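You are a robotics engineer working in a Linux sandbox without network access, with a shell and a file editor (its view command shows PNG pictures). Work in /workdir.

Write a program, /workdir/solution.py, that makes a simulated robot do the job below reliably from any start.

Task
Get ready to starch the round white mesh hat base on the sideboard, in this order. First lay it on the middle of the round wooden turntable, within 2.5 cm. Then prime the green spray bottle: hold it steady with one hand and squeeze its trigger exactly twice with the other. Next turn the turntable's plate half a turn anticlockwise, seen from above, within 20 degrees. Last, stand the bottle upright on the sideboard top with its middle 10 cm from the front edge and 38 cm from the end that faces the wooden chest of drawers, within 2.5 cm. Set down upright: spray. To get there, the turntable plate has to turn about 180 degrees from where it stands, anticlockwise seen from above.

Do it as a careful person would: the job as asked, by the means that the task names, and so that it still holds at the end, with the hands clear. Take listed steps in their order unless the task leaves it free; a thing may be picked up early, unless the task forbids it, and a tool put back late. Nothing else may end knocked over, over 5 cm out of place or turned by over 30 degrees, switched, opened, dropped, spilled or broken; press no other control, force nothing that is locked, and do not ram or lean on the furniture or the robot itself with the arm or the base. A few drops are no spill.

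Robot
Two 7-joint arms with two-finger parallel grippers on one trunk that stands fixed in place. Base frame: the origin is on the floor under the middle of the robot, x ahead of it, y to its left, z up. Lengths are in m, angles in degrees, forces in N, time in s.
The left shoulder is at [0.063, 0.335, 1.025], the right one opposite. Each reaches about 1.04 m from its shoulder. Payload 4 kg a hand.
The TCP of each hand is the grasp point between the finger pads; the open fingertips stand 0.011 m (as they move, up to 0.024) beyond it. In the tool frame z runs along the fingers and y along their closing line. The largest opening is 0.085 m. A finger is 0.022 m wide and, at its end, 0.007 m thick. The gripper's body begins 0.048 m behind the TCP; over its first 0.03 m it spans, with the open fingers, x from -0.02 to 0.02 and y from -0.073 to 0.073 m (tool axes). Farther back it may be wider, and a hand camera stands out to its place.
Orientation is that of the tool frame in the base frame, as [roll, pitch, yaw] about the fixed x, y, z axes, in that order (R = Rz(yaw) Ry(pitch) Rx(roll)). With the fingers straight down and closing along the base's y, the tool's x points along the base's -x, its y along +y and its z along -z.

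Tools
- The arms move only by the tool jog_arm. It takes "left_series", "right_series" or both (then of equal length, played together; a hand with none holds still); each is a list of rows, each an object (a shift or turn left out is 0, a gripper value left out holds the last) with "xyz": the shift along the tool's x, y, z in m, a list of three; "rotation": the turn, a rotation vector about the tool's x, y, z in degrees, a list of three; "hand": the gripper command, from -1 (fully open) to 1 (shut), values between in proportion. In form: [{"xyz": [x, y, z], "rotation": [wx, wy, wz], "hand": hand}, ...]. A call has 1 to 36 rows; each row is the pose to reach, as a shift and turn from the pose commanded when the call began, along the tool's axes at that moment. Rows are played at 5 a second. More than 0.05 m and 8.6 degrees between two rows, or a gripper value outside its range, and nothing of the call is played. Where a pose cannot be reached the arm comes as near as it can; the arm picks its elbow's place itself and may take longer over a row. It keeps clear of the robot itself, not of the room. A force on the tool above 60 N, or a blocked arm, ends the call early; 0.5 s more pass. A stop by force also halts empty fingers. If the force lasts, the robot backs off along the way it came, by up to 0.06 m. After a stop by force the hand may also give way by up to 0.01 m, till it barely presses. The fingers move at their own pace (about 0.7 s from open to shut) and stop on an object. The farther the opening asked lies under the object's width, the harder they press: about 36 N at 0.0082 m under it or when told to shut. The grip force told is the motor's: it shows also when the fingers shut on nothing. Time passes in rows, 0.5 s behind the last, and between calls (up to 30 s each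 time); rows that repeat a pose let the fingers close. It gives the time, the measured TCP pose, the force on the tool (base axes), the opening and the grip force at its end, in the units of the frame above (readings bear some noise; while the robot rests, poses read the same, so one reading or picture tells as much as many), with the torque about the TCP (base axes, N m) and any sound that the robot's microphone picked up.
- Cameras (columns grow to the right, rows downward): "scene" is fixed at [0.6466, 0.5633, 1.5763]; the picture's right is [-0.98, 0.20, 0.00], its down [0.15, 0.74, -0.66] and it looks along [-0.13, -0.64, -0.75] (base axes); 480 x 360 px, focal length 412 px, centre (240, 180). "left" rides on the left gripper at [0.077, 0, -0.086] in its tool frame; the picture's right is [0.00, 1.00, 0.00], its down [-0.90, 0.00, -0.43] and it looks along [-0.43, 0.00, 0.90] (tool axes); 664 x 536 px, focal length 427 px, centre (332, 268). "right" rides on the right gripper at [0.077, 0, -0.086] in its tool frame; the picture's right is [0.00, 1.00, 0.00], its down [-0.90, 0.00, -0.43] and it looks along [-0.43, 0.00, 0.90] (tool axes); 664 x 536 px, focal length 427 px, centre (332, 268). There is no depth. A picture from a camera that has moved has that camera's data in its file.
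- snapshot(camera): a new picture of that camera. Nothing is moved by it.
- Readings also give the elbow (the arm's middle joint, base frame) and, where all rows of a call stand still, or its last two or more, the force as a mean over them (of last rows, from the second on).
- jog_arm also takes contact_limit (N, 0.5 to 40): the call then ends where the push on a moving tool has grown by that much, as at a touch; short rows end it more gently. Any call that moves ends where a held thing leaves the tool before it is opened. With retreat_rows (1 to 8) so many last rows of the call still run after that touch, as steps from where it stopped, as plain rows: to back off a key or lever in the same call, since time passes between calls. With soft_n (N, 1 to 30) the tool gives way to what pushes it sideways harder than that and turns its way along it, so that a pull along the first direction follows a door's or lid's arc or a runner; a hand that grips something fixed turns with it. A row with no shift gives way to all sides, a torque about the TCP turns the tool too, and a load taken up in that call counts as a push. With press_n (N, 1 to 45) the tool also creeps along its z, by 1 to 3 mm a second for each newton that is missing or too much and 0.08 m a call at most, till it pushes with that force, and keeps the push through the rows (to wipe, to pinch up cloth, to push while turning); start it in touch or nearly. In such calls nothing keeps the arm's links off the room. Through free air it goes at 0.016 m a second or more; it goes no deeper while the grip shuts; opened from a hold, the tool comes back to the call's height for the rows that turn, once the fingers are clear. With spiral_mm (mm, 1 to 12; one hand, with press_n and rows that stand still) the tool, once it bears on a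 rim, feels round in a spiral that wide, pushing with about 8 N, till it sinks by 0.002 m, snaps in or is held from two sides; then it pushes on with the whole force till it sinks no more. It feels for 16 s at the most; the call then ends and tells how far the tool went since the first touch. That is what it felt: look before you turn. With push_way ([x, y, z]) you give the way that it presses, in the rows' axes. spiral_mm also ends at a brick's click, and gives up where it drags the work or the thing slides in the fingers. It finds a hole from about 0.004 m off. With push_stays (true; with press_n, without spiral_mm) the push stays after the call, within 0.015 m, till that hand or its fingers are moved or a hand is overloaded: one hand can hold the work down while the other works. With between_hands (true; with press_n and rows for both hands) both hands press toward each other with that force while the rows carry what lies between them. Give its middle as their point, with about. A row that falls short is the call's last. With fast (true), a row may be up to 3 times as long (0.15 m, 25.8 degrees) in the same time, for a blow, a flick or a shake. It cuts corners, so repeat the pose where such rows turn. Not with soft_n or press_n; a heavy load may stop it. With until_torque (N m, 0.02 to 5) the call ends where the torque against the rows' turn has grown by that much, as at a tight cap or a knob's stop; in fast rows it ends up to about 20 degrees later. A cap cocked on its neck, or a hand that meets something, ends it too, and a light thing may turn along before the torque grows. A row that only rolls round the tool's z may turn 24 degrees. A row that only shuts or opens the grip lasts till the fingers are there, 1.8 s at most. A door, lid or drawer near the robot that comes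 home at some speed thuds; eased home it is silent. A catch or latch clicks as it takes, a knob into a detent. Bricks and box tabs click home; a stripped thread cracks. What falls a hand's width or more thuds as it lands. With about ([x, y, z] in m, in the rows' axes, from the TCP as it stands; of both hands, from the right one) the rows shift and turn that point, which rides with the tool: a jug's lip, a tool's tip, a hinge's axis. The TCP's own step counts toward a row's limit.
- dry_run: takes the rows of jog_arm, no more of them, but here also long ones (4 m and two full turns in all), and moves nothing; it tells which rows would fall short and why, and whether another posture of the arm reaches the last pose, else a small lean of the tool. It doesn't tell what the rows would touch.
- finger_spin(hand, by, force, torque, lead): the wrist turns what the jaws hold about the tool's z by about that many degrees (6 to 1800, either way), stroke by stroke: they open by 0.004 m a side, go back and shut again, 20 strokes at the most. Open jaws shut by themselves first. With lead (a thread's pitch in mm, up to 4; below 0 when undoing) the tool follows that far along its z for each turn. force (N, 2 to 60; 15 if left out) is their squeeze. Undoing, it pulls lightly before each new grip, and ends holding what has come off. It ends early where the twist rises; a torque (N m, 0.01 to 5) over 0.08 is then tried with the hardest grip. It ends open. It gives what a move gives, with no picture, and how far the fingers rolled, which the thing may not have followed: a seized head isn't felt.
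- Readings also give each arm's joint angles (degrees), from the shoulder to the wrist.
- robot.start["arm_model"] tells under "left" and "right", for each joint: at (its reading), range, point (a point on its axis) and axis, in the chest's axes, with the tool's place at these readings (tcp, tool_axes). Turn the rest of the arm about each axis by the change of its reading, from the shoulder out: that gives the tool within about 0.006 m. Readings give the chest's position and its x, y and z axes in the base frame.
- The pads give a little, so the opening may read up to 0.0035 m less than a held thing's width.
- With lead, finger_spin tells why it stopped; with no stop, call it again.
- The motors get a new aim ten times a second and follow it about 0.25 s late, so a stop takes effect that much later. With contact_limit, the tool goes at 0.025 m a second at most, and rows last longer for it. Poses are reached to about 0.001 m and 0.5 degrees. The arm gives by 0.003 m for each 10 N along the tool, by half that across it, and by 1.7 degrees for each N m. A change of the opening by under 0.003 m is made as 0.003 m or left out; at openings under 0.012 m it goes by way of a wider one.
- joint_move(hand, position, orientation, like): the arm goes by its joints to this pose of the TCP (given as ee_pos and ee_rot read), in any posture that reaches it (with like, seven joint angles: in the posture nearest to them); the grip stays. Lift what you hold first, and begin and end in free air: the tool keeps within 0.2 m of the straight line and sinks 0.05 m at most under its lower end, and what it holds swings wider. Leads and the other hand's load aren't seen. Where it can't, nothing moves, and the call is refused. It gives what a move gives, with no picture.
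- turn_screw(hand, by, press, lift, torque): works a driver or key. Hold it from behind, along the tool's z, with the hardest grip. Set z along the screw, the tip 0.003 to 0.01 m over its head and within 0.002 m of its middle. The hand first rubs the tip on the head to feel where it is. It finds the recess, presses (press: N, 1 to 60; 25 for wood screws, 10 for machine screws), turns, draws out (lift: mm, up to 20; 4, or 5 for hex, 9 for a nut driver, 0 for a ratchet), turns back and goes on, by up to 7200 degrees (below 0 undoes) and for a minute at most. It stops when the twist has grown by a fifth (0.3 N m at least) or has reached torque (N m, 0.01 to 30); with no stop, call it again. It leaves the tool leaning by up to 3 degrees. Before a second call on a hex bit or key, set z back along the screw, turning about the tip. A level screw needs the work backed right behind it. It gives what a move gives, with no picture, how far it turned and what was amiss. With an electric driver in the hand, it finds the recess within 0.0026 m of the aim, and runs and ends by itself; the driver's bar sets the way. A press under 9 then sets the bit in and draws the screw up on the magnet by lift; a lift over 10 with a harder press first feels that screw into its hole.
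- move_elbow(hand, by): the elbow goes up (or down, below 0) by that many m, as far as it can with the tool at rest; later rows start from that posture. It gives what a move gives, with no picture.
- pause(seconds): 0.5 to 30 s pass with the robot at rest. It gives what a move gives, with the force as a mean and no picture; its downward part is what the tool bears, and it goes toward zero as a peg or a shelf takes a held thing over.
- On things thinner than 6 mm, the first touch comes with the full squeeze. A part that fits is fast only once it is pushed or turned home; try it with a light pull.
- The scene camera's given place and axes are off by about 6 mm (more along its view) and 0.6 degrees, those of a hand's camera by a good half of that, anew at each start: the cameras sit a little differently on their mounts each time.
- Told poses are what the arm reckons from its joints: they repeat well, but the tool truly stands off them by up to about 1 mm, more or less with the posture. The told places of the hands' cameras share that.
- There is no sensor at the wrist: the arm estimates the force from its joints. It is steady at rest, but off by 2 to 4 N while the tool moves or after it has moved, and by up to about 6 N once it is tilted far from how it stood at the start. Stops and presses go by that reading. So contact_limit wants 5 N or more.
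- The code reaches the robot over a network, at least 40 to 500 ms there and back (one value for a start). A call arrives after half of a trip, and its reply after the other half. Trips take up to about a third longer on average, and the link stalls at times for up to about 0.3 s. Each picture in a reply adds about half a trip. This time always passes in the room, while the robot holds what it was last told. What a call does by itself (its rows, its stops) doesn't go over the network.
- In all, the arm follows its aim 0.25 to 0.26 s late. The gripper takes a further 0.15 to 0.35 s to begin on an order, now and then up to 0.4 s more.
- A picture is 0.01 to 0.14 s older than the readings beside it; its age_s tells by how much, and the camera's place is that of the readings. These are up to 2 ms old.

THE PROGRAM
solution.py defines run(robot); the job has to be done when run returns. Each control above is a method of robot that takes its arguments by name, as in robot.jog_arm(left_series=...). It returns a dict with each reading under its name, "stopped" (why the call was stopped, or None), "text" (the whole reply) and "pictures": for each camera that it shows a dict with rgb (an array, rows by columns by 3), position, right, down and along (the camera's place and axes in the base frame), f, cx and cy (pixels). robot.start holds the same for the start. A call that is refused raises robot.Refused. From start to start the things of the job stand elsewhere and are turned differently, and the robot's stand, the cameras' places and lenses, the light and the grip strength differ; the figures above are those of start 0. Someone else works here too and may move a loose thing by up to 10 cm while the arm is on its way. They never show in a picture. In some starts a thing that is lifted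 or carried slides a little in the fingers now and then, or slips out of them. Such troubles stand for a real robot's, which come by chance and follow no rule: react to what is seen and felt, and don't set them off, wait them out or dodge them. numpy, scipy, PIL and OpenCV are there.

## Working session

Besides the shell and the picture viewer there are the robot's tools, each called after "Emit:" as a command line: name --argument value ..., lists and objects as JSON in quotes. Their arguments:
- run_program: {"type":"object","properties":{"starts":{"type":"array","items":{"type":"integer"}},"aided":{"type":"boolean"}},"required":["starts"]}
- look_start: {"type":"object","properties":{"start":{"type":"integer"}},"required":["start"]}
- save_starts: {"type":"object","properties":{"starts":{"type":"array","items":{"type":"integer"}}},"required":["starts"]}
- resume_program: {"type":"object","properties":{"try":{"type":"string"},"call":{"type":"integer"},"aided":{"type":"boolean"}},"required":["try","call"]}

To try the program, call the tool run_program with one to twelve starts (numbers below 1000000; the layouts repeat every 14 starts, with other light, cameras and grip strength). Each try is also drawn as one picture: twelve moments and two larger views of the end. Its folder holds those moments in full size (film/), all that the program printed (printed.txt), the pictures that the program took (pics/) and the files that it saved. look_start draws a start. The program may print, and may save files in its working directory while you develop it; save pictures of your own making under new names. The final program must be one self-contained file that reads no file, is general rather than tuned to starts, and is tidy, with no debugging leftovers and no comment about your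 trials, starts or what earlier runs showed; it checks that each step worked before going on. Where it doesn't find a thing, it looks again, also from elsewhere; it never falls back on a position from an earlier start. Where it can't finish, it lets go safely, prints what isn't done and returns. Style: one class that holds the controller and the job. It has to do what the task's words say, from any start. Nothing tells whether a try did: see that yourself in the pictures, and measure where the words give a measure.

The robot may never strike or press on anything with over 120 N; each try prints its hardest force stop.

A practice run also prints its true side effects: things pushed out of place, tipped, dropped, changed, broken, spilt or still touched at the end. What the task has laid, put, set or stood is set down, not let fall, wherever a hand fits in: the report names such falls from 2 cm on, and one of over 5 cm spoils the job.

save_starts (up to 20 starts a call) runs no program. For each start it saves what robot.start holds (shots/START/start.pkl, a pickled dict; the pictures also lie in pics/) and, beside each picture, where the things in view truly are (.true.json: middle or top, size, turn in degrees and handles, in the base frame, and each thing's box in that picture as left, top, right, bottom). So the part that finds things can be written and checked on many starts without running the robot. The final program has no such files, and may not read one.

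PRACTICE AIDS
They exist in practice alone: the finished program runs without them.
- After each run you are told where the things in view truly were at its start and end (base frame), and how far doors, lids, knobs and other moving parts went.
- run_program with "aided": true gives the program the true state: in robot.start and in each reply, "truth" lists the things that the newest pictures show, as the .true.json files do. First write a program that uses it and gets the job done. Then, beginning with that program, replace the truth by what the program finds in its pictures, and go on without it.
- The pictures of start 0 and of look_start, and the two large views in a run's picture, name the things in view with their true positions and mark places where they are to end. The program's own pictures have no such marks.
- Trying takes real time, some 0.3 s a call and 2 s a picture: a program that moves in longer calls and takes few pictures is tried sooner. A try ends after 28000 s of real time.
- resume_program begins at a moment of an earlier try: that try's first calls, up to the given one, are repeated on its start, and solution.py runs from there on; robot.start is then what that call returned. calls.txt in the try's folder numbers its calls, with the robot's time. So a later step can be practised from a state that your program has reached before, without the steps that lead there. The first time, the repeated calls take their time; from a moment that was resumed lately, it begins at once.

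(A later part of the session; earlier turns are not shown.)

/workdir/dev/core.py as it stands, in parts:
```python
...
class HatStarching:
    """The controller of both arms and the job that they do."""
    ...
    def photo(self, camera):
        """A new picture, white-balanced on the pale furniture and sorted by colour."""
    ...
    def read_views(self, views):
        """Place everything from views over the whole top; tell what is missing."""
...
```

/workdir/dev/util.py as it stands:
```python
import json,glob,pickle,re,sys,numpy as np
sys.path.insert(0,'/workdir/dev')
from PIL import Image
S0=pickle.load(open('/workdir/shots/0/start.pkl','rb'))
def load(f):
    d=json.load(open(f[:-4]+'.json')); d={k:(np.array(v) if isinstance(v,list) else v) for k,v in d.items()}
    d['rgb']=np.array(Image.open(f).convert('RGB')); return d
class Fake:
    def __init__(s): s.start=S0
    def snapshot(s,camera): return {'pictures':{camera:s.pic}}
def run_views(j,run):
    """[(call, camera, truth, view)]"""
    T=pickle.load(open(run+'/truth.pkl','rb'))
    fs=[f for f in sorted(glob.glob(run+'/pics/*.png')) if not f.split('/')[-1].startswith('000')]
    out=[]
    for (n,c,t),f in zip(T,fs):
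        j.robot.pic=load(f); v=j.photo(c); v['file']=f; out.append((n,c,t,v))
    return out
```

Emit:
run_program --starts '[1400,1401,1402,1403,1404,1405,1406,1407,1408,1409,1410,1411]'

```text
start 1400: the program ran to its end; ended at 244 s after 118 calls; force stops 0; side effects: none; picture: runs/022_start1400/film.png
truly, at the start (base frame, m): buckram hat base middle [0.626, 0.004, 0.814], turned 175.0 degrees; turntable top [0.75, 0.19, 0.834], turned -90.0 degrees; starch spray middle [0.794, -0.246, 0.912], turned 0.0 degrees; spray starch bottle trigger middle [0.763, -0.246, 0.98], turned to -0.0 degrees (shut 0.0, open 20.0); turntable plate middle [0.749, 0.19, 0.827], turned to 0.0 degrees (shut 0.0, open 360.0); sideboard top top [0.788, -0.35, 0.8], turned -90.0 degrees; timer dial middle [0.67, -0.2, 0.848], turned to 0.0 degrees (shut 0.0, open 355.0); kitchen timer middle [0.67, -0.2, 0.817], turned -90.0 degrees
truly, at the end (base frame, m): buckram hat base middle [0.753, 0.188, 0.848], turned -13.0 degrees; turntable top [0.75, 0.19, 0.834], turned 91.0 degrees; starch spray middle [0.671, -0.028, 0.912], turned 0.0 degrees; spray starch bottle trigger middle [0.641, -0.028, 0.98], turned to -0.0 degrees (shut 0.0, open 20.0); turntable plate middle [0.751, 0.19, 0.827], turned to 181.4 degrees (shut 0.0, open 360.0); sideboard top top [0.788, -0.35, 0.8], turned -90.0 degrees; wooden jar lid middle [0.849, -0.03, 0.967], turned -90.0 degrees; timer dial middle [0.67, -0.2, 0.848], turned to 0.0 degrees (shut 0.0, open 355.0); kitchen timer middle [0.67, -0.2, 0.817], turned -90.0 degrees; notions jar middle [0.849, -0.03, 0.882], turned -90.0 degrees
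truly, parts that move: spray starch bottle trigger turns from 0 (shut) to 20 (open) degrees: -0 at the start, -0 to 20 on the way, -0 at the end; turntable plate turns from 0 (shut) to 360 (open) degrees: 0 at the start, 0 to 181.4 on the way, 181.4 at the end; timer dial turns from 0 (shut) to 355 (open) degrees: 0 at the start, 0 to 0 on the way, 0 at the end; top sideboard drawer slides from 0 (shut) to 308 (open) mm: 0 at the start, 0 to 0 on the way, 0 at the end; left sideboard door turns from 0 (shut) to 108 (open) degrees: 0 at the start, 0 to 0 on the way, 0 at the end
The job is done.

start 1401: the program ran to its end; ended at 193 s after 96 calls; force stops 0; side effects: none; picture: runs/022_start1401/film.png
truly, at the start (base frame, m): buckram hat base middle [0.585, -0.141, 0.814], turned -87.0 degrees; turntable top [0.7, 0.14, 0.834], turned -90.0 degrees; starch spray middle [0.899, -0.194, 0.912], turned 0.0 degrees; spray starch bottle trigger middle [0.869, -0.194, 0.98], turned to -0.0 degrees (shut 0.0, open 20.0); turntable plate middle [0.699, 0.14, 0.827], turned to 0.0 degrees (shut 0.0, open 360.0); crochet hook middle [0.631, 0.483, 1.017], turned 5.0 degrees; crochet hook middle [0.63, 0.499, 1.017], turned 5.0 degrees; hook pot middle [0.62, 0.49, 0.999], turned -90.0 degrees; timer dial middle [0.62, -0.25, 0.848], turned to 0.0 degrees (shut 0.0, open 355.0); kitchen timer middle [0.62, -0.25, 0.817], turned -90.0 degrees
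truly, at the end (base frame, m): buckram hat base middle [0.702, 0.139, 0.848], turned 134.0 degrees; turntable top [0.7, 0.14, 0.834], turned 91.0 degrees; starch spray middle [0.621, -0.08, 0.912], turned 0.0 degrees; spray starch bottle trigger middle [0.59, -0.08, 0.98], turned to -0.0 degrees (shut 0.0, open 20.0); turntable plate middle [0.701, 0.14, 0.827], turned to 180.6 degrees (shut 0.0, open 360.0); sideboard top top [0.738, -0.4, 0.8], turned -90.0 degrees; crochet hook middle [0.631, 0.483, 1.017], turned 5.0 degrees; crochet hook middle [0.63, 0.499, 1.017], turned 5.0 degrees; hook pot middle [0.62, 0.49, 0.999], turned -90.0 degrees; timer dial middle [0.62, -0.25, 0.848], turned to 0.0 degrees (shut 0.0, open 355.0); wooden jar lid middle [0.882, -0.08, 0.967], turned -90.0 degrees; kitchen timer middle [0.62, -0.25, 0.817], turned -90.0 degrees; desk lamp plug middle [0.937, 0.48, 1.12], turned -90.0 degrees; notions jar middle [0.882, -0.08, 0.882], turned -90.0 degrees
truly, parts that move: spray starch bottle trigger turns from 0 (shut) to 20 (open) degrees: -0 at the start, -0 to 20 on the way, -0 at the end; turntable plate turns from 0 (shut) to 360 (open) degrees: 0 at the start, 0 to 180.6 on the way, 180.6 at the end; timer dial turns from 0 (shut) to 355 (open) degrees: 0 at the start, 0 to 0 on the way, 0 at the end; top sideboard drawer slides from 0 (shut) to 308 (open) mm: 0 at the start, 0 to 0 on the way, 0 at the end; left sideboard door turns from 0 (shut) to 108 (open) degrees: 0 at the start, 0 to 0 on the way, 0 at the end; top right chest drawer slides from 0 (shut) to 343 (open) mm: 0 at the start, 0 to 0 on the way, 0 at the end
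The job is done.

start 1402: the program ran to its end; ended at 195 s after 96 calls; force stops 0; side effects: none; picture: runs/022_start1402/film.png
truly, at the start (base frame, m): buckram hat base middle [0.57, -0.043, 0.814], turned -1.0 degrees; turntable top [0.65, 0.19, 0.834], turned -90.0 degrees; starch spray middle [0.816, -0.156, 0.912], turned 0.0 degrees; spray starch bottle trigger middle [0.785, -0.156, 0.98], turned to -0.0 degrees (shut 0.0, open 20.0); turntable plate middle [0.649, 0.19, 0.827], turned to 0.0 degrees (shut 0.0, open 360.0); sideboard top top [0.688, -0.35, 0.8], turned -90.0 degrees; timer dial middle [0.57, -0.2, 0.848], turned to 0.0 degrees (shut 0.0, open 355.0); kitchen timer middle [0.57, -0.2, 0.817], turned -90.0 degrees; hook pot middle [0.57, 0.54, 0.999], turned -90.0 degrees; wooden jar lid middle [0.79, 0.002, 0.967], turned -90.0 degrees; notions jar middle [0.79, 0.002, 0.882], turned -90.0 degrees
truly, at the end (base frame, m): buckram hat base middle [0.648, 0.191, 0.848], turned -142.0 degrees; turntable top [0.65, 0.19, 0.834], turned 89.0 degrees; starch spray middle [0.576, -0.032, 0.912], turned 0.0 degrees; spray starch bottle trigger middle [0.546, -0.032, 0.98], turned to -0.0 degrees (shut 0.0, open 20.0); turntable plate middle [0.651, 0.19, 0.827], turned to 179.3 degrees (shut 0.0, open 360.0); sideboard top top [0.688, -0.35, 0.8], turned -90.0 degrees; wooden jar lid middle [0.79, 0.002, 0.967], turned -90.0 degrees; timer dial middle [0.57, -0.2, 0.848], turned to 0.0 degrees (shut 0.0, open 355.0); kitchen timer middle [0.57, -0.2, 0.817], turned -90.0 degrees; notions jar middle [0.79, 0.002, 0.882], turned -90.0 degrees
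truly, parts that move: spray starch bottle trigger turns from 0 (shut) to 20 (open) degrees: -0 at the start, -0 to 20 on the way, -0 at the end; turntable plate turns from 0 (shut) to 360 (open) degrees: 0 at the start, 0 to 179.3 on the way, 179.3 at the end; timer dial turns from 0 (shut) to 355 (open) degrees: 0 at the start, 0 to 0 on the way, 0 at the end
The job is done.

start 1403: the program ran to its end; ended at 177 s after 98 calls; force stops 0; side effects: none; picture: runs/022_start1403/film.png
truly, at the start (base frame, m): buckram hat base middle [0.665, 0.013, 0.814], turned 87.0 degrees; turntable top [0.7, 0.19, 0.834], turned -90.0 degrees; starch spray middle [0.848, -0.167, 0.912], turned 0.0 degrees; spray starch bottle trigger middle [0.817, -0.167, 0.98], turned to -0.0 degrees (shut 0.0, open 20.0); turntable plate middle [0.699, 0.19, 0.827], turned to 0.0 degrees (shut 0.0, open 360.0); sideboard top top [0.738, -0.35, 0.8], turned -90.0 degrees; hook pot middle [0.62, 0.54, 0.999], turned -90.0 degrees; timer dial middle [0.62, -0.2, 0.848], turned to 0.0 degrees (shut 0.0, open 355.0)
truly, at the end (base frame, m): buckram hat base middle [0.7, 0.191, 0.848], turned -116.0 degrees; turntable top [0.7, 0.19, 0.834], turned 87.0 degrees; starch spray middle [0.623, -0.029, 0.912], turned 0.0 degrees; spray starch bottle trigger middle [0.592, -0.029, 0.98], turned to -0.0 degrees (shut 0.0, open 20.0); turntable plate middle [0.701, 0.19, 0.827], turned to 177.5 degrees (shut 0.0, open 360.0); sideboard top top [0.738, -0.35, 0.8], turned -90.0 degrees; wooden jar lid middle [0.806, -0.03, 0.967], turned -90.0 degrees; timer dial middle [0.62, -0.2, 0.848], turned to 0.0 degrees (shut 0.0, open 355.0); hook pot middle [0.62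, 0.54, 0.999], turned -90.0 degrees; kitchen timer middle [0.62, -0.2, 0.817], turned -90.0 degrees; notions jar middle [0.806, -0.03, 0.882], turned -90.0 degrees
truly, parts that move: spray starch bottle trigger turns from 0 (shut) to 20 (open) degrees: -0 at the start, -0 to 20 on the way, -0 at the end; turntable plate turns from 0 (shut) to 360 (open) degrees: 0 at the start, 0 to 177.5 on the way, 177.5 at the end; timer dial turns from 0 (shut) to 355 (open) degrees: 0 at the start, 0 to 0 on the way, 0 at the end; top sideboard drawer slides from 0 (shut) to 308 (open) mm: 0 at the start, 0 to 0 on the way, 0 at the end; left sideboard door turns from 0 (shut) to 108 (open) degrees: 0 at the start, 0 to 0 on the way, 0 at the end
The job is done.

start 1404: the program ran to its end; ended at 192 s after 96 calls; force stops 0; side effects: none; picture: runs/022_start1404/film.png
truly, at the start (base frame, m): buckram hat base middle [0.589, 0.024, 0.814], turned 177.0 degrees; turntable top [0.7, 0.19, 0.834], turned -90.0 degrees; starch spray middle [0.881, -0.147, 0.912], turned 0.0 degrees; spray starch bottle trigger middle [0.851, -0.147, 0.98], turned to -0.0 degrees (shut 0.0, open 20.0); turntable plate middle [0.699, 0.19, 0.827], turned to 0.0 degrees (shut 0.0, open 360.0); sideboard top top [0.738, -0.35, 0.8], turned -90.0 degrees; timer dial middle [0.62, -0.2, 0.848], turned to 0.0 degrees (shut 0.0, open 355.0); kitchen timer middle [0.62, -0.2, 0.817], turned -90.0 degrees; hook pot middle [0.62, 0.54, 0.999], turned -90.0 degrees
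truly, at the end (base frame, m): buckram hat base middle [0.702, 0.192, 0.848], turned -15.0 degrees; turntable top [0.7, 0.19, 0.834], turned 88.0 degrees; starch spray middle [0.625, -0.034, 0.912], turned 0.0 degrees; spray starch bottle trigger middle [0.594, -0.034, 0.98], turned to -0.0 degrees (shut 0.0, open 20.0); turntable plate middle [0.701, 0.19, 0.827], turned to 178.1 degrees (shut 0.0, open 360.0); sideboard top top [0.738, -0.35, 0.8], turned -90.0 degrees; timer dial middle [0.62, -0.2, 0.848], turned to 0.0 degrees (shut 0.0, open 355.0); kitchen timer middle [0.62, -0.2, 0.817], turned -90.0 degrees; wooden jar lid middle [0.892, -0.03, 0.967], turned -90.0 degrees
truly, parts that move: spray starch bottle trigger turns from 0 (shut) to 20 (open) degrees: -0 at the start, -0 to 20 on the way, -0 at the end; turntable plate turns from 0 (shut) to 360 (open) degrees: 0 at the start, 0 to 178.1 on the way, 178.1 at the end; timer dial turns from 0 (shut) to 355 (open) degrees: 0 at the start, 0 to 0 on the way, 0 at the end; top sideboard drawer slides from 0 (shut) to 308 (open) mm: 0 at the start, 0 to 0 on the way, 0 at the end; left sideboard door turns from 0 (shut) to 108 (open) degrees: 0 at the start, 0 to 0 on the way, 0 at the end
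The job is done.

start 1405: the program ran to its end; ended at 197 s after 111 calls; force stops 0; side effects: none; picture: runs/022_start1405/film.png
truly, at the start (base frame, m): buckram hat base middle [0.582, -0.036, 0.814], turned 105.0 degrees; turntable top [0.7, 0.14, 0.834], turned -90.0 degrees; starch spray middle [0.888, -0.295, 0.912], turned 0.0 degrees; spray starch bottle trigger middle [0.858, -0.295, 0.98], turned to -0.0 degrees (shut 0.0, open 20.0); turntable plate middle [0.699, 0.14, 0.827], turned to 0.0 degrees (shut 0.0, open 360.0); sideboard top top [0.738, -0.4, 0.8], turned -90.0 degrees; timer dial middle [0.62, -0.25, 0.848], turned to 0.0 degrees (shut 0.0, open 355.0); kitchen timer middle [0.62, -0.25, 0.817], turned -90.0 degrees
truly, at the end (base frame, m): buckram hat base middle [0.701, 0.139, 0.848], turned -42.0 degrees; turntable top [0.7, 0.14, 0.834], turned 91.0 degrees; starch spray middle [0.626, -0.08, 0.912], turned 0.0 degrees; spray starch bottle trigger middle [0.595, -0.08, 0.98], turned to -0.0 degrees (shut 0.0, open 20.0); turntable plate middle [0.701, 0.14, 0.827], turned to 181.5 degrees (shut 0.0, open 360.0); sideboard top top [0.738, -0.4, 0.8], turned -90.0 degrees; wooden jar lid middle [0.84, -0.123, 0.967], turned -90.0 degrees; timer dial middle [0.62, -0.25, 0.848], turned to 0.0 degrees (shut 0.0, open 355.0); kitchen timer middle [0.62, -0.25, 0.817], turned -90.0 degrees; notions jar middle [0.84, -0.123, 0.882], turned -90.0 degrees
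truly, parts that move: spray starch bottle trigger turns from 0 (shut) to 20 (open) degrees: -0 at the start, -0 to 20 on the way, -0 at the end; turntable plate turns from 0 (shut) to 360 (open) degrees: 0 at the start, 0 to 181.5 on the way, 181.5 at the end; timer dial turns from 0 (shut) to 355 (open) degrees: 0 at the start, 0 to 0 on the way, 0 at the end; top sideboard drawer slides from 0 (shut) to 308 (open) mm: 0 at the start, 0 to 0 on the way, 0 at the end; left sideboard door turns from 0 (shut) to 108 (open) degrees: 0 at the start, 0 to 0 on the way, 0 at the end
The job is done.

start 1406: the program ran to its end; ended at 207 s after 94 calls; force stops 0; side effects: none; picture: runs/022_start1406/film.png
truly, at the start (base frame, m): buckram hat base middle [0.593, -0.049, 0.814], turned -172.0 degrees; turntable top [0.7, 0.14, 0.834], turned -90.0 degrees; starch spray middle [0.719, -0.24, 0.912], turned 0.0 degrees; spray starch bottle trigger middle [0.688, -0.24, 0.98], turned to -0.0 degrees (shut 0.0, open 20.0); turntable plate middle [0.699, 0.14, 0.827], turned to 0.0 degrees (shut 0.0, open 360.0); sideboard top top [0.738, -0.4, 0.8], turned -90.0 degrees; timer dial middle [0.62, -0.25, 0.848], turned to 0.0 degrees (shut 0.0, open 355.0); kitchen timer middle [0.62, -0.25, 0.817], turned -90.0 degrees
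truly, at the end (base frame, m): buckram hat base middle [0.703, 0.14, 0.848], turned 19.0 degrees; turntable top [0.7, 0.14, 0.834], turned 92.0 degrees; starch spray middle [0.627, -0.079, 0.912], turned 0.0 degrees; spray starch bottle trigger middle [0.596, -0.079, 0.98], turned to -0.0 degrees (shut 0.0, open 20.0); turntable plate middle [0.701, 0.14, 0.827], turned to 181.8 degrees (shut 0.0, open 360.0); sideboard top top [0.738, -0.4, 0.8], turned -90.0 degrees; wooden jar lid middle [0.84, -0.109, 0.967], turned -90.0 degrees; timer dial middle [0.62, -0.25, 0.848], turned to 0.0 degrees (shut 0.0, open 355.0); kitchen timer middle [0.62, -0.25, 0.817], turned -90.0 degrees; notions jar middle [0.84, -0.109, 0.882], turned -90.0 degrees
truly, parts that move: spray starch bottle trigger turns from 0 (shut) to 20 (open) degrees: -0 at the start, -0 to 20 on the way, -0 at the end; turntable plate turns from 0 (shut) to 360 (open) degrees: 0 at the start, 0 to 181.8 on the way, 181.8 at the end; timer dial turns from 0 (shut) to 355 (open) degrees: 0 at the start, 0 to 0 on the way, 0 at the end; top sideboard drawer slides from 0 (shut) to 308 (open) mm: 0 at the start, 0 to 0 on the way, 0 at the end; left sideboard door turns from 0 (shut) to 108 (open) degrees: 0 at the start, 0 to 0 on the way, 0 at the end
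The job is done.

start 1407: the program ran to its end; ended at 214 s after 114 calls; force stops 0; side effects: none; picture: runs/022_start1407/film.png
truly, at the start (base frame, m): buckram hat base middle [0.68, -0.087, 0.814], turned 2.0 degrees; turntable top [0.7, 0.19, 0.834], turned -90.0 degrees; starch spray middle [0.839, -0.219, 0.912], turned 0.0 degrees; spray starch bottle trigger middle [0.809, -0.219, 0.98], turned to -0.0 degrees (shut 0.0, open 20.0); turntable plate middle [0.699, 0.19, 0.827], turned to 0.0 degrees (shut 0.0, open 360.0); sideboard top top [0.738, -0.35, 0.8], turned -90.0 degrees; timer dial middle [0.62, -0.2, 0.848], turned to 0.0 degrees (shut 0.0, open 355.0); kitchen timer middle [0.62, -0.2, 0.817], turned -90.0 degrees; wooden jar lid middle [0.809, -0.03, 0.967], turned -90.0 degrees
truly, at the end (base frame, m): buckram hat base middle [0.699, 0.189, 0.848], turned 152.0 degrees; turntable top [0.7, 0.19, 0.834], turned 91.0 degrees; starch spray middle [0.627, -0.035, 0.912], turned 0.0 degrees; spray starch bottle trigger middle [0.597, -0.035, 0.98], turned to -0.0 degrees (shut 0.0, open 20.0); turntable plate middle [0.701, 0.19, 0.827], turned to 180.9 degrees (shut 0.0, open 360.0); sideboard top top [0.738, -0.35, 0.8], turned -90.0 degrees; wooden jar lid middle [0.809, -0.03, 0.967], turned -90.0 degrees; timer dial middle [0.62, -0.2, 0.848], turned to 0.0 degrees (shut 0.0, open 355.0); kitchen timer middle [0.62, -0.2, 0.817], turned -90.0 degrees; notions jar middle [0.809, -0.03, 0.882], turned -90.0 degrees
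truly, parts that move: spray starch bottle trigger turns from 0 (shut) to 20 (open) degrees: -0 at the start, -0 to 20 on the way, -0 at the end; turntable plate turns from 0 (shut) to 360 (open) degrees: 0 at the start, 0 to 180.9 on the way, 180.9 at the end; timer dial turns from 0 (shut) to 355 (open) degrees: 0 at the start, 0 to 0 on the way, 0 at the end; top sideboard drawer slides from 0 (shut) to 308 (open) mm: 0 at the start, 0 to 0 on the way, 0 at the end
The job is done.

start 1408: the program ran to its end; ended at 187 s after 96 calls; force stops 0; side effects: none; picture: runs/022_start1408/film.png
truly, at the start (base frame, m): buckram hat base middle [0.645, -0.11, 0.814], turned -11.0 degrees; turntable top [0.75, 0.14, 0.834], turned -90.0 degrees; starch spray middle [0.887, -0.254, 0.912], turned 0.0 degrees; spray starch bottle trigger middle [0.857, -0.254, 0.98], turned to -0.0 degrees (shut 0.0, open 20.0); turntable plate middle [0.749, 0.14, 0.827], turned to 0.0 degrees (shut 0.0, open 360.0); sideboard top top [0.788, -0.4, 0.8], turned -90.0 degrees
truly, at the end (base frame, m): buckram hat base middle [0.748, 0.141, 0.848], turned -163.0 degrees; turntable top [0.75, 0.14, 0.834], turned 89.0 degrees; starch spray middle [0.674, -0.081, 0.912], turned 0.0 degrees; spray starch bottle trigger middle [0.643, -0.082, 0.98], turned to -0.0 degrees (shut 0.0, open 20.0); turntable plate middle [0.751, 0.14, 0.827], turned to 178.8 degrees (shut 0.0, open 360.0); sideboard top top [0.788, -0.4, 0.8], turned -90.0 degrees; wooden jar lid middle [0.838, -0.08, 0.967], turned -90.0 degrees; timer dial middle [0.67, -0.25, 0.848], turned to 0.0 degrees (shut 0.0, open 355.0); kitchen timer middle [0.67, -0.25, 0.817], turned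 -90.0 degrees; notions jar middle [0.838, -0.08, 0.882], turned -90.0 degrees
truly, parts that move: spray starch bottle trigger turns from 0 (shut) to 20 (open) degrees: -0 at the start, -0 to 20 on the way, -0 at the end; turntable plate turns from 0 (shut) to 360 (open) degrees: 0 at the start, 0 to 178.8 on the way, 178.8 at the end; timer dial turns from 0 (shut) to 355 (open) degrees: 0 at the start, 0 to 0 on the way, 0 at the end; top sideboard drawer slides from 0 (shut) to 308 (open) mm: 0 at the start, 0 to 0 on the way, 0 at the end; left sideboard door turns from 0 (shut) to 108 (open) degrees: 0 at the start, 0 to 0 on the way, 0 at the end
The job is done.

start 1409: the program ran to its end; ended at 207 s after 113 calls; force stops 0; side effects: none; picture: runs/022_start1409/film.png
truly, at the start (base frame, m): buckram hat base middle [0.674, -0.006, 0.814], turned -103.0 degrees; turntable top [0.7, 0.19, 0.834], turned -90.0 degrees; starch spray middle [0.856, -0.164, 0.912], turned 0.0 degrees; spray starch bottle trigger middle [0.826, -0.164, 0.98], turned to -0.0 degrees (shut 0.0, open 20.0); turntable plate middle [0.699, 0.19, 0.827], turned to 0.0 degrees (shut 0.0, open 360.0); sideboard top top [0.738, -0.35, 0.8], turned -90.0 degrees; timer dial middle [0.62, -0.2, 0.848], turned to 0.0 degrees (shut 0.0, open 355.0); kitchen timer middle [0.62, -0.2, 0.817], turned -90.0 degrees; wooden jar lid middle [0.84, 0.011, 0.967], turned -90.0 degrees
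truly, at the end (base frame, m): buckram hat base middle [0.705, 0.185, 0.848], turned 88.0 degrees; turntable top [0.7, 0.19, 0.834], turned 91.0 degrees; starch spray middle [0.624, -0.027, 0.912], turned 0.0 degrees; spray starch bottle trigger middle [0.594, -0.027, 0.98], turned to -0.0 degrees (shut 0.0, open 20.0); turntable plate middle [0.701, 0.19, 0.827], turned to 180.8 degrees (shut 0.0, open 360.0); sideboard top top [0.738, -0.35, 0.8], turned -90.0 degrees; timer dial middle [0.62, -0.2, 0.848], turned to 0.0 degrees (shut 0.0, open 355.0); wooden jar lid middle [0.84, 0.011, 0.967], turned -90.0 degrees; kitchen timer middle [0.62, -0.2, 0.817], turned -90.0 degrees; notions jar middle [0.84, 0.011, 0.882], turned -90.0 degrees
truly, parts that move: spray starch bottle trigger turns from 0 (shut) to 20 (open) degrees: -0 at the start, -0 to 20 on the way, -0 at the end; turntable plate turns from 0 (shut) to 360 (open) degrees: 0 at the start, 0 to 180.8 on the way, 180.8 at the end; timer dial turns from 0 (shut) to 355 (open) degrees: 0 at the start, 0 to 0 on the way, 0 at the end; top sideboard drawer slides from 0 (shut) to 308 (open) mm: 0 at the start, 0 to 0 on the way, 0 at the end; left sideboard door turns from 0 (shut) to 108 (open) degrees: 0 at the start, 0 to 0 on the way, 0 at the end
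The job is done.

start 1410: the program ran to its end; ended at 179 s after 97 calls; force stops 0; side effects: none; picture: runs/022_start1410/film.png
truly, at the start (base frame, m): buckram hat base middle [0.652, 0.048, 0.814], turned -92.0 degrees; turntable top [0.65, 0.24, 0.834], turned -90.0 degrees; starch spray middle [0.836, -0.02, 0.912], turned 0.0 degrees; spray starch bottle trigger middle [0.806, -0.02, 0.98], turned to -0.0 degrees (shut 0.0, open 20.0); turntable plate middle [0.649, 0.24, 0.827], turned to 0.0 degrees (shut 0.0, open 360.0); timer dial middle [0.57, -0.15, 0.848], turned to 0.0 degrees (shut 0.0, open 355.0); kitchen timer middle [0.57, -0.15, 0.817], turned -90.0 degrees; wooden jar lid middle [0.79, 0.08, 0.967], turned -90.0 degrees; crochet hook middle [0.581, 0.583, 1.017], turned 5.0 degrees; hook pot middle [0.57, 0.59, 0.999], turned -90.0 degrees; crochet hook middle [0.58, 0.599, 1.017], turned 5.0 degrees
truly, at the end (base frame, m): buckram hat base middle [0.647, 0.24, 0.848], turned 58.0 degrees; turntable top [0.65, 0.24, 0.834], turned 90.0 degrees; starch spray middle [0.574, 0.017, 0.912], turned 0.0 degrees; spray starch bottle trigger middle [0.544, 0.017, 0.98], turned to -0.0 degrees (shut 0.0, open 20.0); turntable plate middle [0.651, 0.24, 0.827], turned to 179.8 degrees (shut 0.0, open 360.0); sideboard top top [0.688, -0.3, 0.8], turned -90.0 degrees; wooden jar lid middle [0.79, 0.08, 0.967], turned -90.0 degrees; timer dial middle [0.57, -0.15, 0.848], turned to 0.0 degrees (shut 0.0, open 355.0); kitchen timer middle [0.57, -0.15, 0.817], turned -90.0 degrees; notions jar middle [0.79, 0.08, 0.882], turned -90.0 degrees; crochet hook middle [0.58, 0.599, 1.017], turned 5.0 degrees; hook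 pot middle [0.57, 0.59, 0.999], turned -90.0 degrees; iron plug middle [0.887, -0.37, 1.0], turned -90.0 degrees
truly, parts that move: spray starch bottle trigger turns from 0 (shut) to 20 (open) degrees: -0 at the start, -0 to 20 on the way, -0 at the end; turntable plate turns from 0 (shut) to 360 (open) degrees: 0 at the start, 0 to 179.8 on the way, 179.8 at the end; timer dial turns from 0 (shut) to 355 (open) degrees: 0 at the start, 0 to 0 on the way, 0 at the end; top right chest drawer slides from 0 (shut) to 343 (open) mm: 0 at the start, 0 to 0 on the way, 0 at the end
The job is done.

start 1411: the program ran to its end; ended at 174 s after 97 calls; force stops 0; side effects: none; picture: runs/022_start1411/film.png
truly, at the start (base frame, m): buckram hat base middle [0.648, -0.051, 0.814], turned 162.0 degrees; turntable top [0.7, 0.14, 0.834], turned -90.0 degrees; starch spray middle [0.858, -0.276, 0.912], turned 0.0 degrees; spray starch bottle trigger middle [0.827, -0.276, 0.98], turned to -0.0 degrees (shut 0.0, open 20.0); turntable plate middle [0.699, 0.14, 0.827], turned to 0.0 degrees (shut 0.0, open 360.0); timer dial middle [0.62, -0.25, 0.848], turned to 0.0 degrees (shut 0.0, open 355.0); kitchen timer middle [0.62, -0.25, 0.817], turned -90.0 degrees; hook pot middle [0.62, 0.49, 0.999], turned -90.0 degrees
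truly, at the end (base frame, m): buckram hat base middle [0.693, 0.145, 0.848], turned -41.0 degrees; turntable top [0.7, 0.14, 0.834], turned 87.0 degrees; starch spray middle [0.632, -0.088, 0.912], turned 0.0 degrees; spray starch bottle trigger middle [0.602, -0.088, 0.98], turned to -0.0 degrees (shut 0.0, open 20.0); turntable plate middle [0.701, 0.14, 0.827], turned to 177.0 degrees (shut 0.0, open 360.0); sideboard top top [0.738, -0.4, 0.8], turned -90.0 degrees; crochet hook middle [0.631, 0.483, 1.017], turned 5.0 degrees; crochet hook middle [0.63, 0.499, 1.017], turned 5.0 degrees; hook pot middle [0.62, 0.49, 0.999], turned -90.0 degrees; wooden jar lid middle [0.84, -0.111, 0.967], turned -90.0 degrees; timer dial middle [0.62, -0.25, 0.848], turned to 0.0 degrees (shut 0.0, open 355.0); kitchen timer middle [0.62, -0.25, 0.817], turned -90.0 degrees; notions jar middle [0.84, -0.111, 0.882], turned -90.0 degrees; desk lamp plug middle [0.937, 0.48, 1.12], turned -90.0 degrees
truly, parts that move: spray starch bottle trigger turns from 0 (shut) to 20 (open) degrees: -0 at the start, -0 to 20 on the way, -0 at the end; turntable plate turns from 0 (shut) to 360 (open) degrees: 0 at the start, 0 to 177 on the way, 177 at the end; timer dial turns from 0 (shut) to 355 (open) degrees: 0 at the start, 0 to 0 on the way, 0 at the end; top sideboard drawer slides from 0 (shut) to 308 (open) mm: 0 at the start, 0 to 0 on the way, 0 at the end; left sideboard door turns from 0 (shut) to 108 (open) degrees: 0 at the start, 0 to 0 on the way, 0 at the end; top right chest drawer slides from 0 (shut) to 343 (open) mm: 0 at the start, 0 to 0 on the way, 0 at the end
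The job is done.
```

```bash
cd /workdir; ls runs/022_start1400; sed -n '1,4p;50,75p' runs/022_start1400/calls.txt | cut -c1-260; for r in runs/022_*; do echo $r clicks $(grep -c -i click $r/calls.txt) stops: $(grep -i "stop" $r/calls.txt | cut -c1-60 | tr '\n' '|'); done
```

```text
calls.txt
film
film.png
pics
printed.txt
solution.py
1 0.9 s jog_arm
2 4.8 s jog_arm
3 8.5 s jog_arm
4 10.3 s joint_move
50 91.8 s jog_arm
51 93.3 s jog_arm
52 96.9 s jog_arm
53 100.5 s jog_arm
54 102.8 s jog_arm
55 104.5 s jog_arm
56 106.4 s jog_arm
57 108.1 s jog_arm
58 109.3 s jog_arm
59 114.8 s jog_arm
60 117.0 s joint_move
61 117.4 s snapshot
62 117.9 s snapshot
63 120.3 s jog_arm
64 120.6 s snapshot
65 121.2 s snapshot
66 127.7 s jog_arm
67 133.2 s jog_arm
68 135.4 s joint_move
69 135.7 s snapshot
70 136.3 s snapshot
71 138.6 s jog_arm
72 138.9 s snapshot
73 141.8 s jog_arm
74 142.2 s snapshot
75 145.2 s jog_arm
runs/022_start1400 clicks 0 stops:
runs/022_start1401 clicks 0 stops:
runs/022_start1402 clicks 0 stops:
runs/022_start1403 clicks 0 stops:
runs/022_start1404 clicks 0 stops:
runs/022_start1405 clicks 0 stops:
runs/022_start1406 clicks 0 stops:
runs/022_start1407 clicks 0 stops:
runs/022_start1408 clicks 0 stops:
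runs/022_start1409 clicks 0 stops:
runs/022_start1410 clicks 0 stops:
runs/022_start1411 clicks 0 stops:
```

View /workdir/runs/022_start1400/film.png

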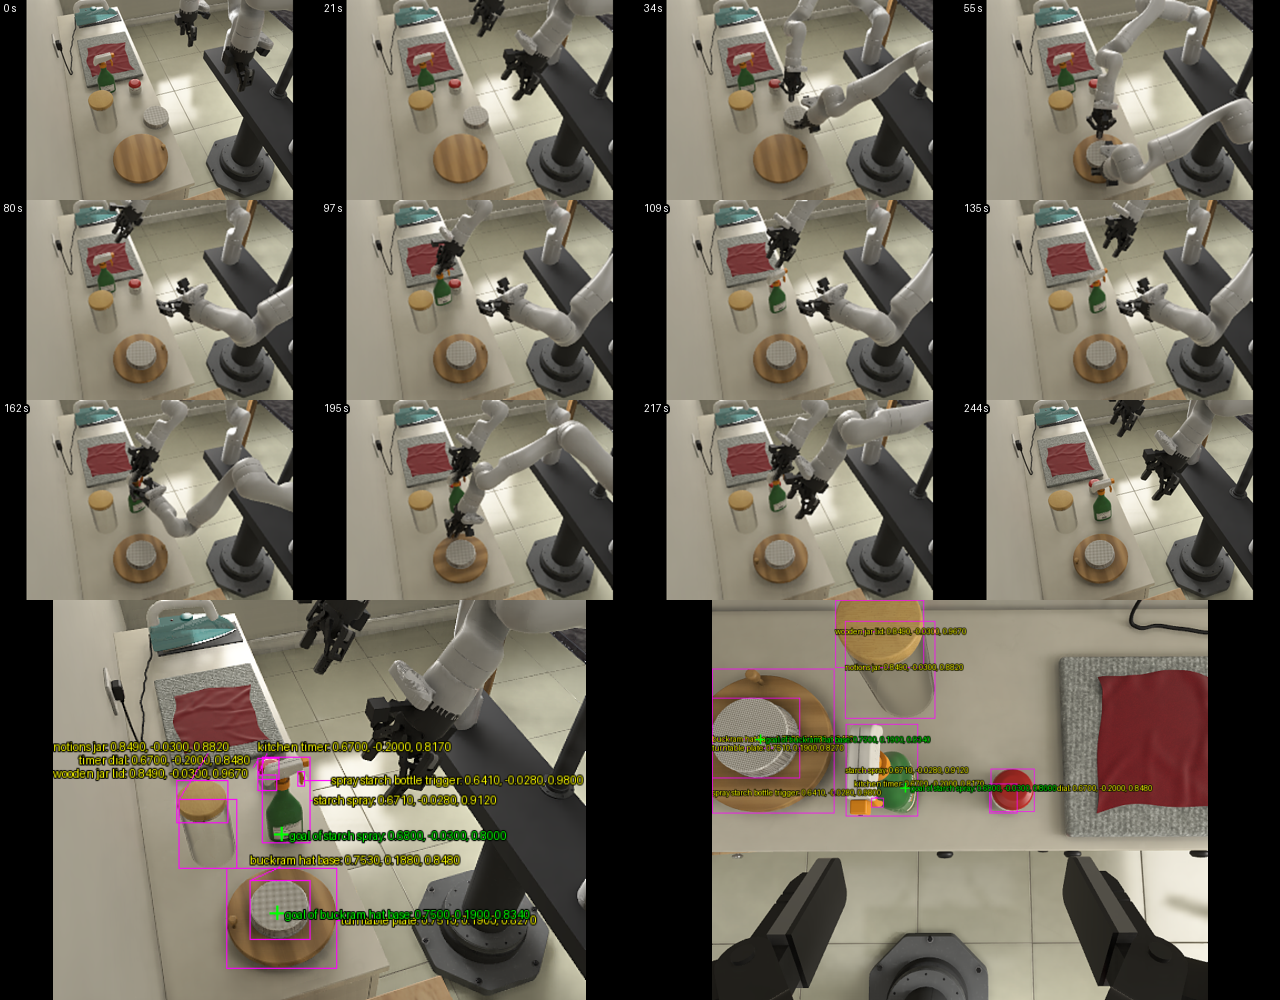

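```bash
cd /workdir; cat > dev/seq.py <<'E'
import sys,glob,json
for run in sys.argv[1:]:
    C=[l.split() for l in open(run+'/calls.txt')]
    pics=sorted(f for f in glob.glob(run+'/pics/*.json') if not f.split('/')[-1].startswith('000'))
    s='';k=0;trig=[]
    for i,c in enumerate(C):
        if c[3]=='snapshot':
            d=json.load(open(pics[k])); cam=pics[k].split('_')[-1][0].upper(); k+=1
            if cam=='L' and d['position'][2]>1.0 and d['position'][2]<1.07 and abs(d['along'][2])<.6: trig.append(i); cam='T'
            s+=cam
        else: s+={'jog_arm':'.','joint_move':'j'}[c[3]]
    print(run[9:],s)
    for i in trig: print('     after trigger look:',[round(float(C[n+1][1])-float(C[n][1]),1) for n in range(i,i+9)])
E
python3 dev/seq.py runs/019_start204 runs/022_*
```

```text
start204 ...jLR.LR...LR..LR.LR..LR.LR.......LR.LR..jLR.L.L.......T..........j.L.........j.L........jLR.LR.
     after trigger look: [1.2, 2.4, 2.3, 2.4, 2.3, 2.3, 1.4, 1.6, 3.8]
start1400 ...jLR.LR...LR..LR.LR..LR.LR.......LR.LR..jLR.L.L..........jLR.LR..jLR.L.L...T..........j.L...........L........jLR.LR.
     after trigger look: [1.6, 2.7, 2.5, 3.6, 2.5, 3.5, 1.6, 2.0, 3.2]
start1401 ..LR.LR...LR..LR.LR..LR.LR.......jLR.LR..jLR.L.L.......T..........j.L...........L........jLR.LR.
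     after trigger look: [1.3, 2.5, 2.5, 2.5, 2.4, 2.5, 1.7, 1.8, 3.1]
start1402 ...LR.LR...LR..LR.LR..LR.LR.......jLR.LR..jLR.L.L.......T..........j.L...........L........LR.LR.
     after trigger look: [1.5, 2.6, 2.5, 2.3, 2.5, 2.6, 1.6, 1.7, 3.4]
start1403 ...jjLR.LR...LR..LR.LR..LR.LR......jLR.LR..jLR.L.L.......T..........j.L...........L........jLR.LR.
     after trigger look: [1.3, 2.3, 2.3, 2.2, 2.3, 2.4, 1.3, 1.6, 3.2]
start1404 ..jLR.LR...LR..LR.LR..LR.LR.......LR.LR..jLR.L.L.......T..........j.L...........L........jLR.LR.
     after trigger look: [1.3, 2.5, 2.3, 3.0, 2.4, 2.4, 1.6, 1.6, 3.1]
start1405 ..jLR.LR...LR..LR..LR.LR...LR..LR.LR..LR.LR......LR.LR..jLR.L.L.......T..........j.L...........L........jLR.LR.
     after trigger look: [1.1, 2.4, 1.7, 2.4, 2.3, 3.2, 1.3, 1.6, 3.1]
start1406 ..jLR.LR...LR..LR.LR..LR.LR......LR.LR..jLR.L.L......T..........j.L...........L........jLR.LR.
     after trigger look: [1.6, 2.8, 2.7, 2.9, 2.6, 3.2, 1.8, 2.0, 3.3]
start1407 ..jLR.LR...LR..LR...LR.LR...LR..LR.LR..LR.LR.......jjLR.LR..jLR.L.L.......T..........j.L...........L........LR.LR.
     after trigger look: [1.3, 2.4, 2.3, 2.5, 2.6, 3.1, 1.4, 1.7, 3.0]
start1408 ..LR.LR.j..LR..LR.LR..LR.LR.......LR.LR..jLR.L.L.......T..........j.L.........j.L........jLR.LR.
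     after trigger look: [1.3, 2.4, 2.4, 2.5, 2.4, 2.4, 1.7, 1.6, 3.3]
start1409 ...LR.LR...LR..LR...LR.LR...LR..LR.LR..LR.LR.......jLR.LR..jLR.L.L.......T..........j.L...........L........LR.LR.
     after trigger look: [1.3, 2.4, 1.9, 2.4, 2.4, 2.4, 1.4, 1.6, 3.2]
start1410 ..jLR.LR...LR..LR.LR..LR.LR......jjLR.LR..jLR.L.L.......T...........L..........j.L........jLR.LR.
     after trigger look: [1.3, 2.3, 2.4, 2.8, 2.3, 2.2, 1.4, 1.6, 3.0]
start1411 ..jjLR.LR...LR..LR.LR..LR.LR......jLR.LR..jLR.L.L.......T..........j.L...........L........jLR.LR.
     after trigger look: [1.1, 2.4, 2.2, 2.2, 2.3, 2.3, 1.4, 1.5, 3.1]
```

```bash
cd /workdir; cat > dev/t6.py <<'E'
from util import *
from core import *
for run in sys.argv[1:]:
    j=HatStarching(Fake()); fs=[f for f in sorted(glob.glob(run+'/pics/*.png')) if not f.split('/')[-1].startswith('000')]
    V=[]
    for f in fs[:12]:
        j.robot.pic=load(f); V.append(j.photo(f.split('_')[-1][:-4]))
    j.read_views(V[:4]); a=j.hat.copy(); j.read_views(V[8:12]); print(run,'hat before',a.round(3),'after',j.hat.round(3),'moved %.0f mm'%(1000*np.linalg.norm(a-j.hat)))
E
cd dev; python3 t6.py ../runs/022_start140[579]
```

```text
../runs/022_start1405 hat before [ 0.582 -0.034  0.8  ] after [ 0.63  -0.086  0.8  ] moved 71 mm
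../runs/022_start1407 hat before [ 0.683 -0.083  0.8  ] after [ 0.648 -0.029  0.8  ] moved 64 mm
../runs/022_start1409 hat before [ 0.672 -0.004  0.8  ] after [ 0.594 -0.007  0.8  ] moved 77 mm
```

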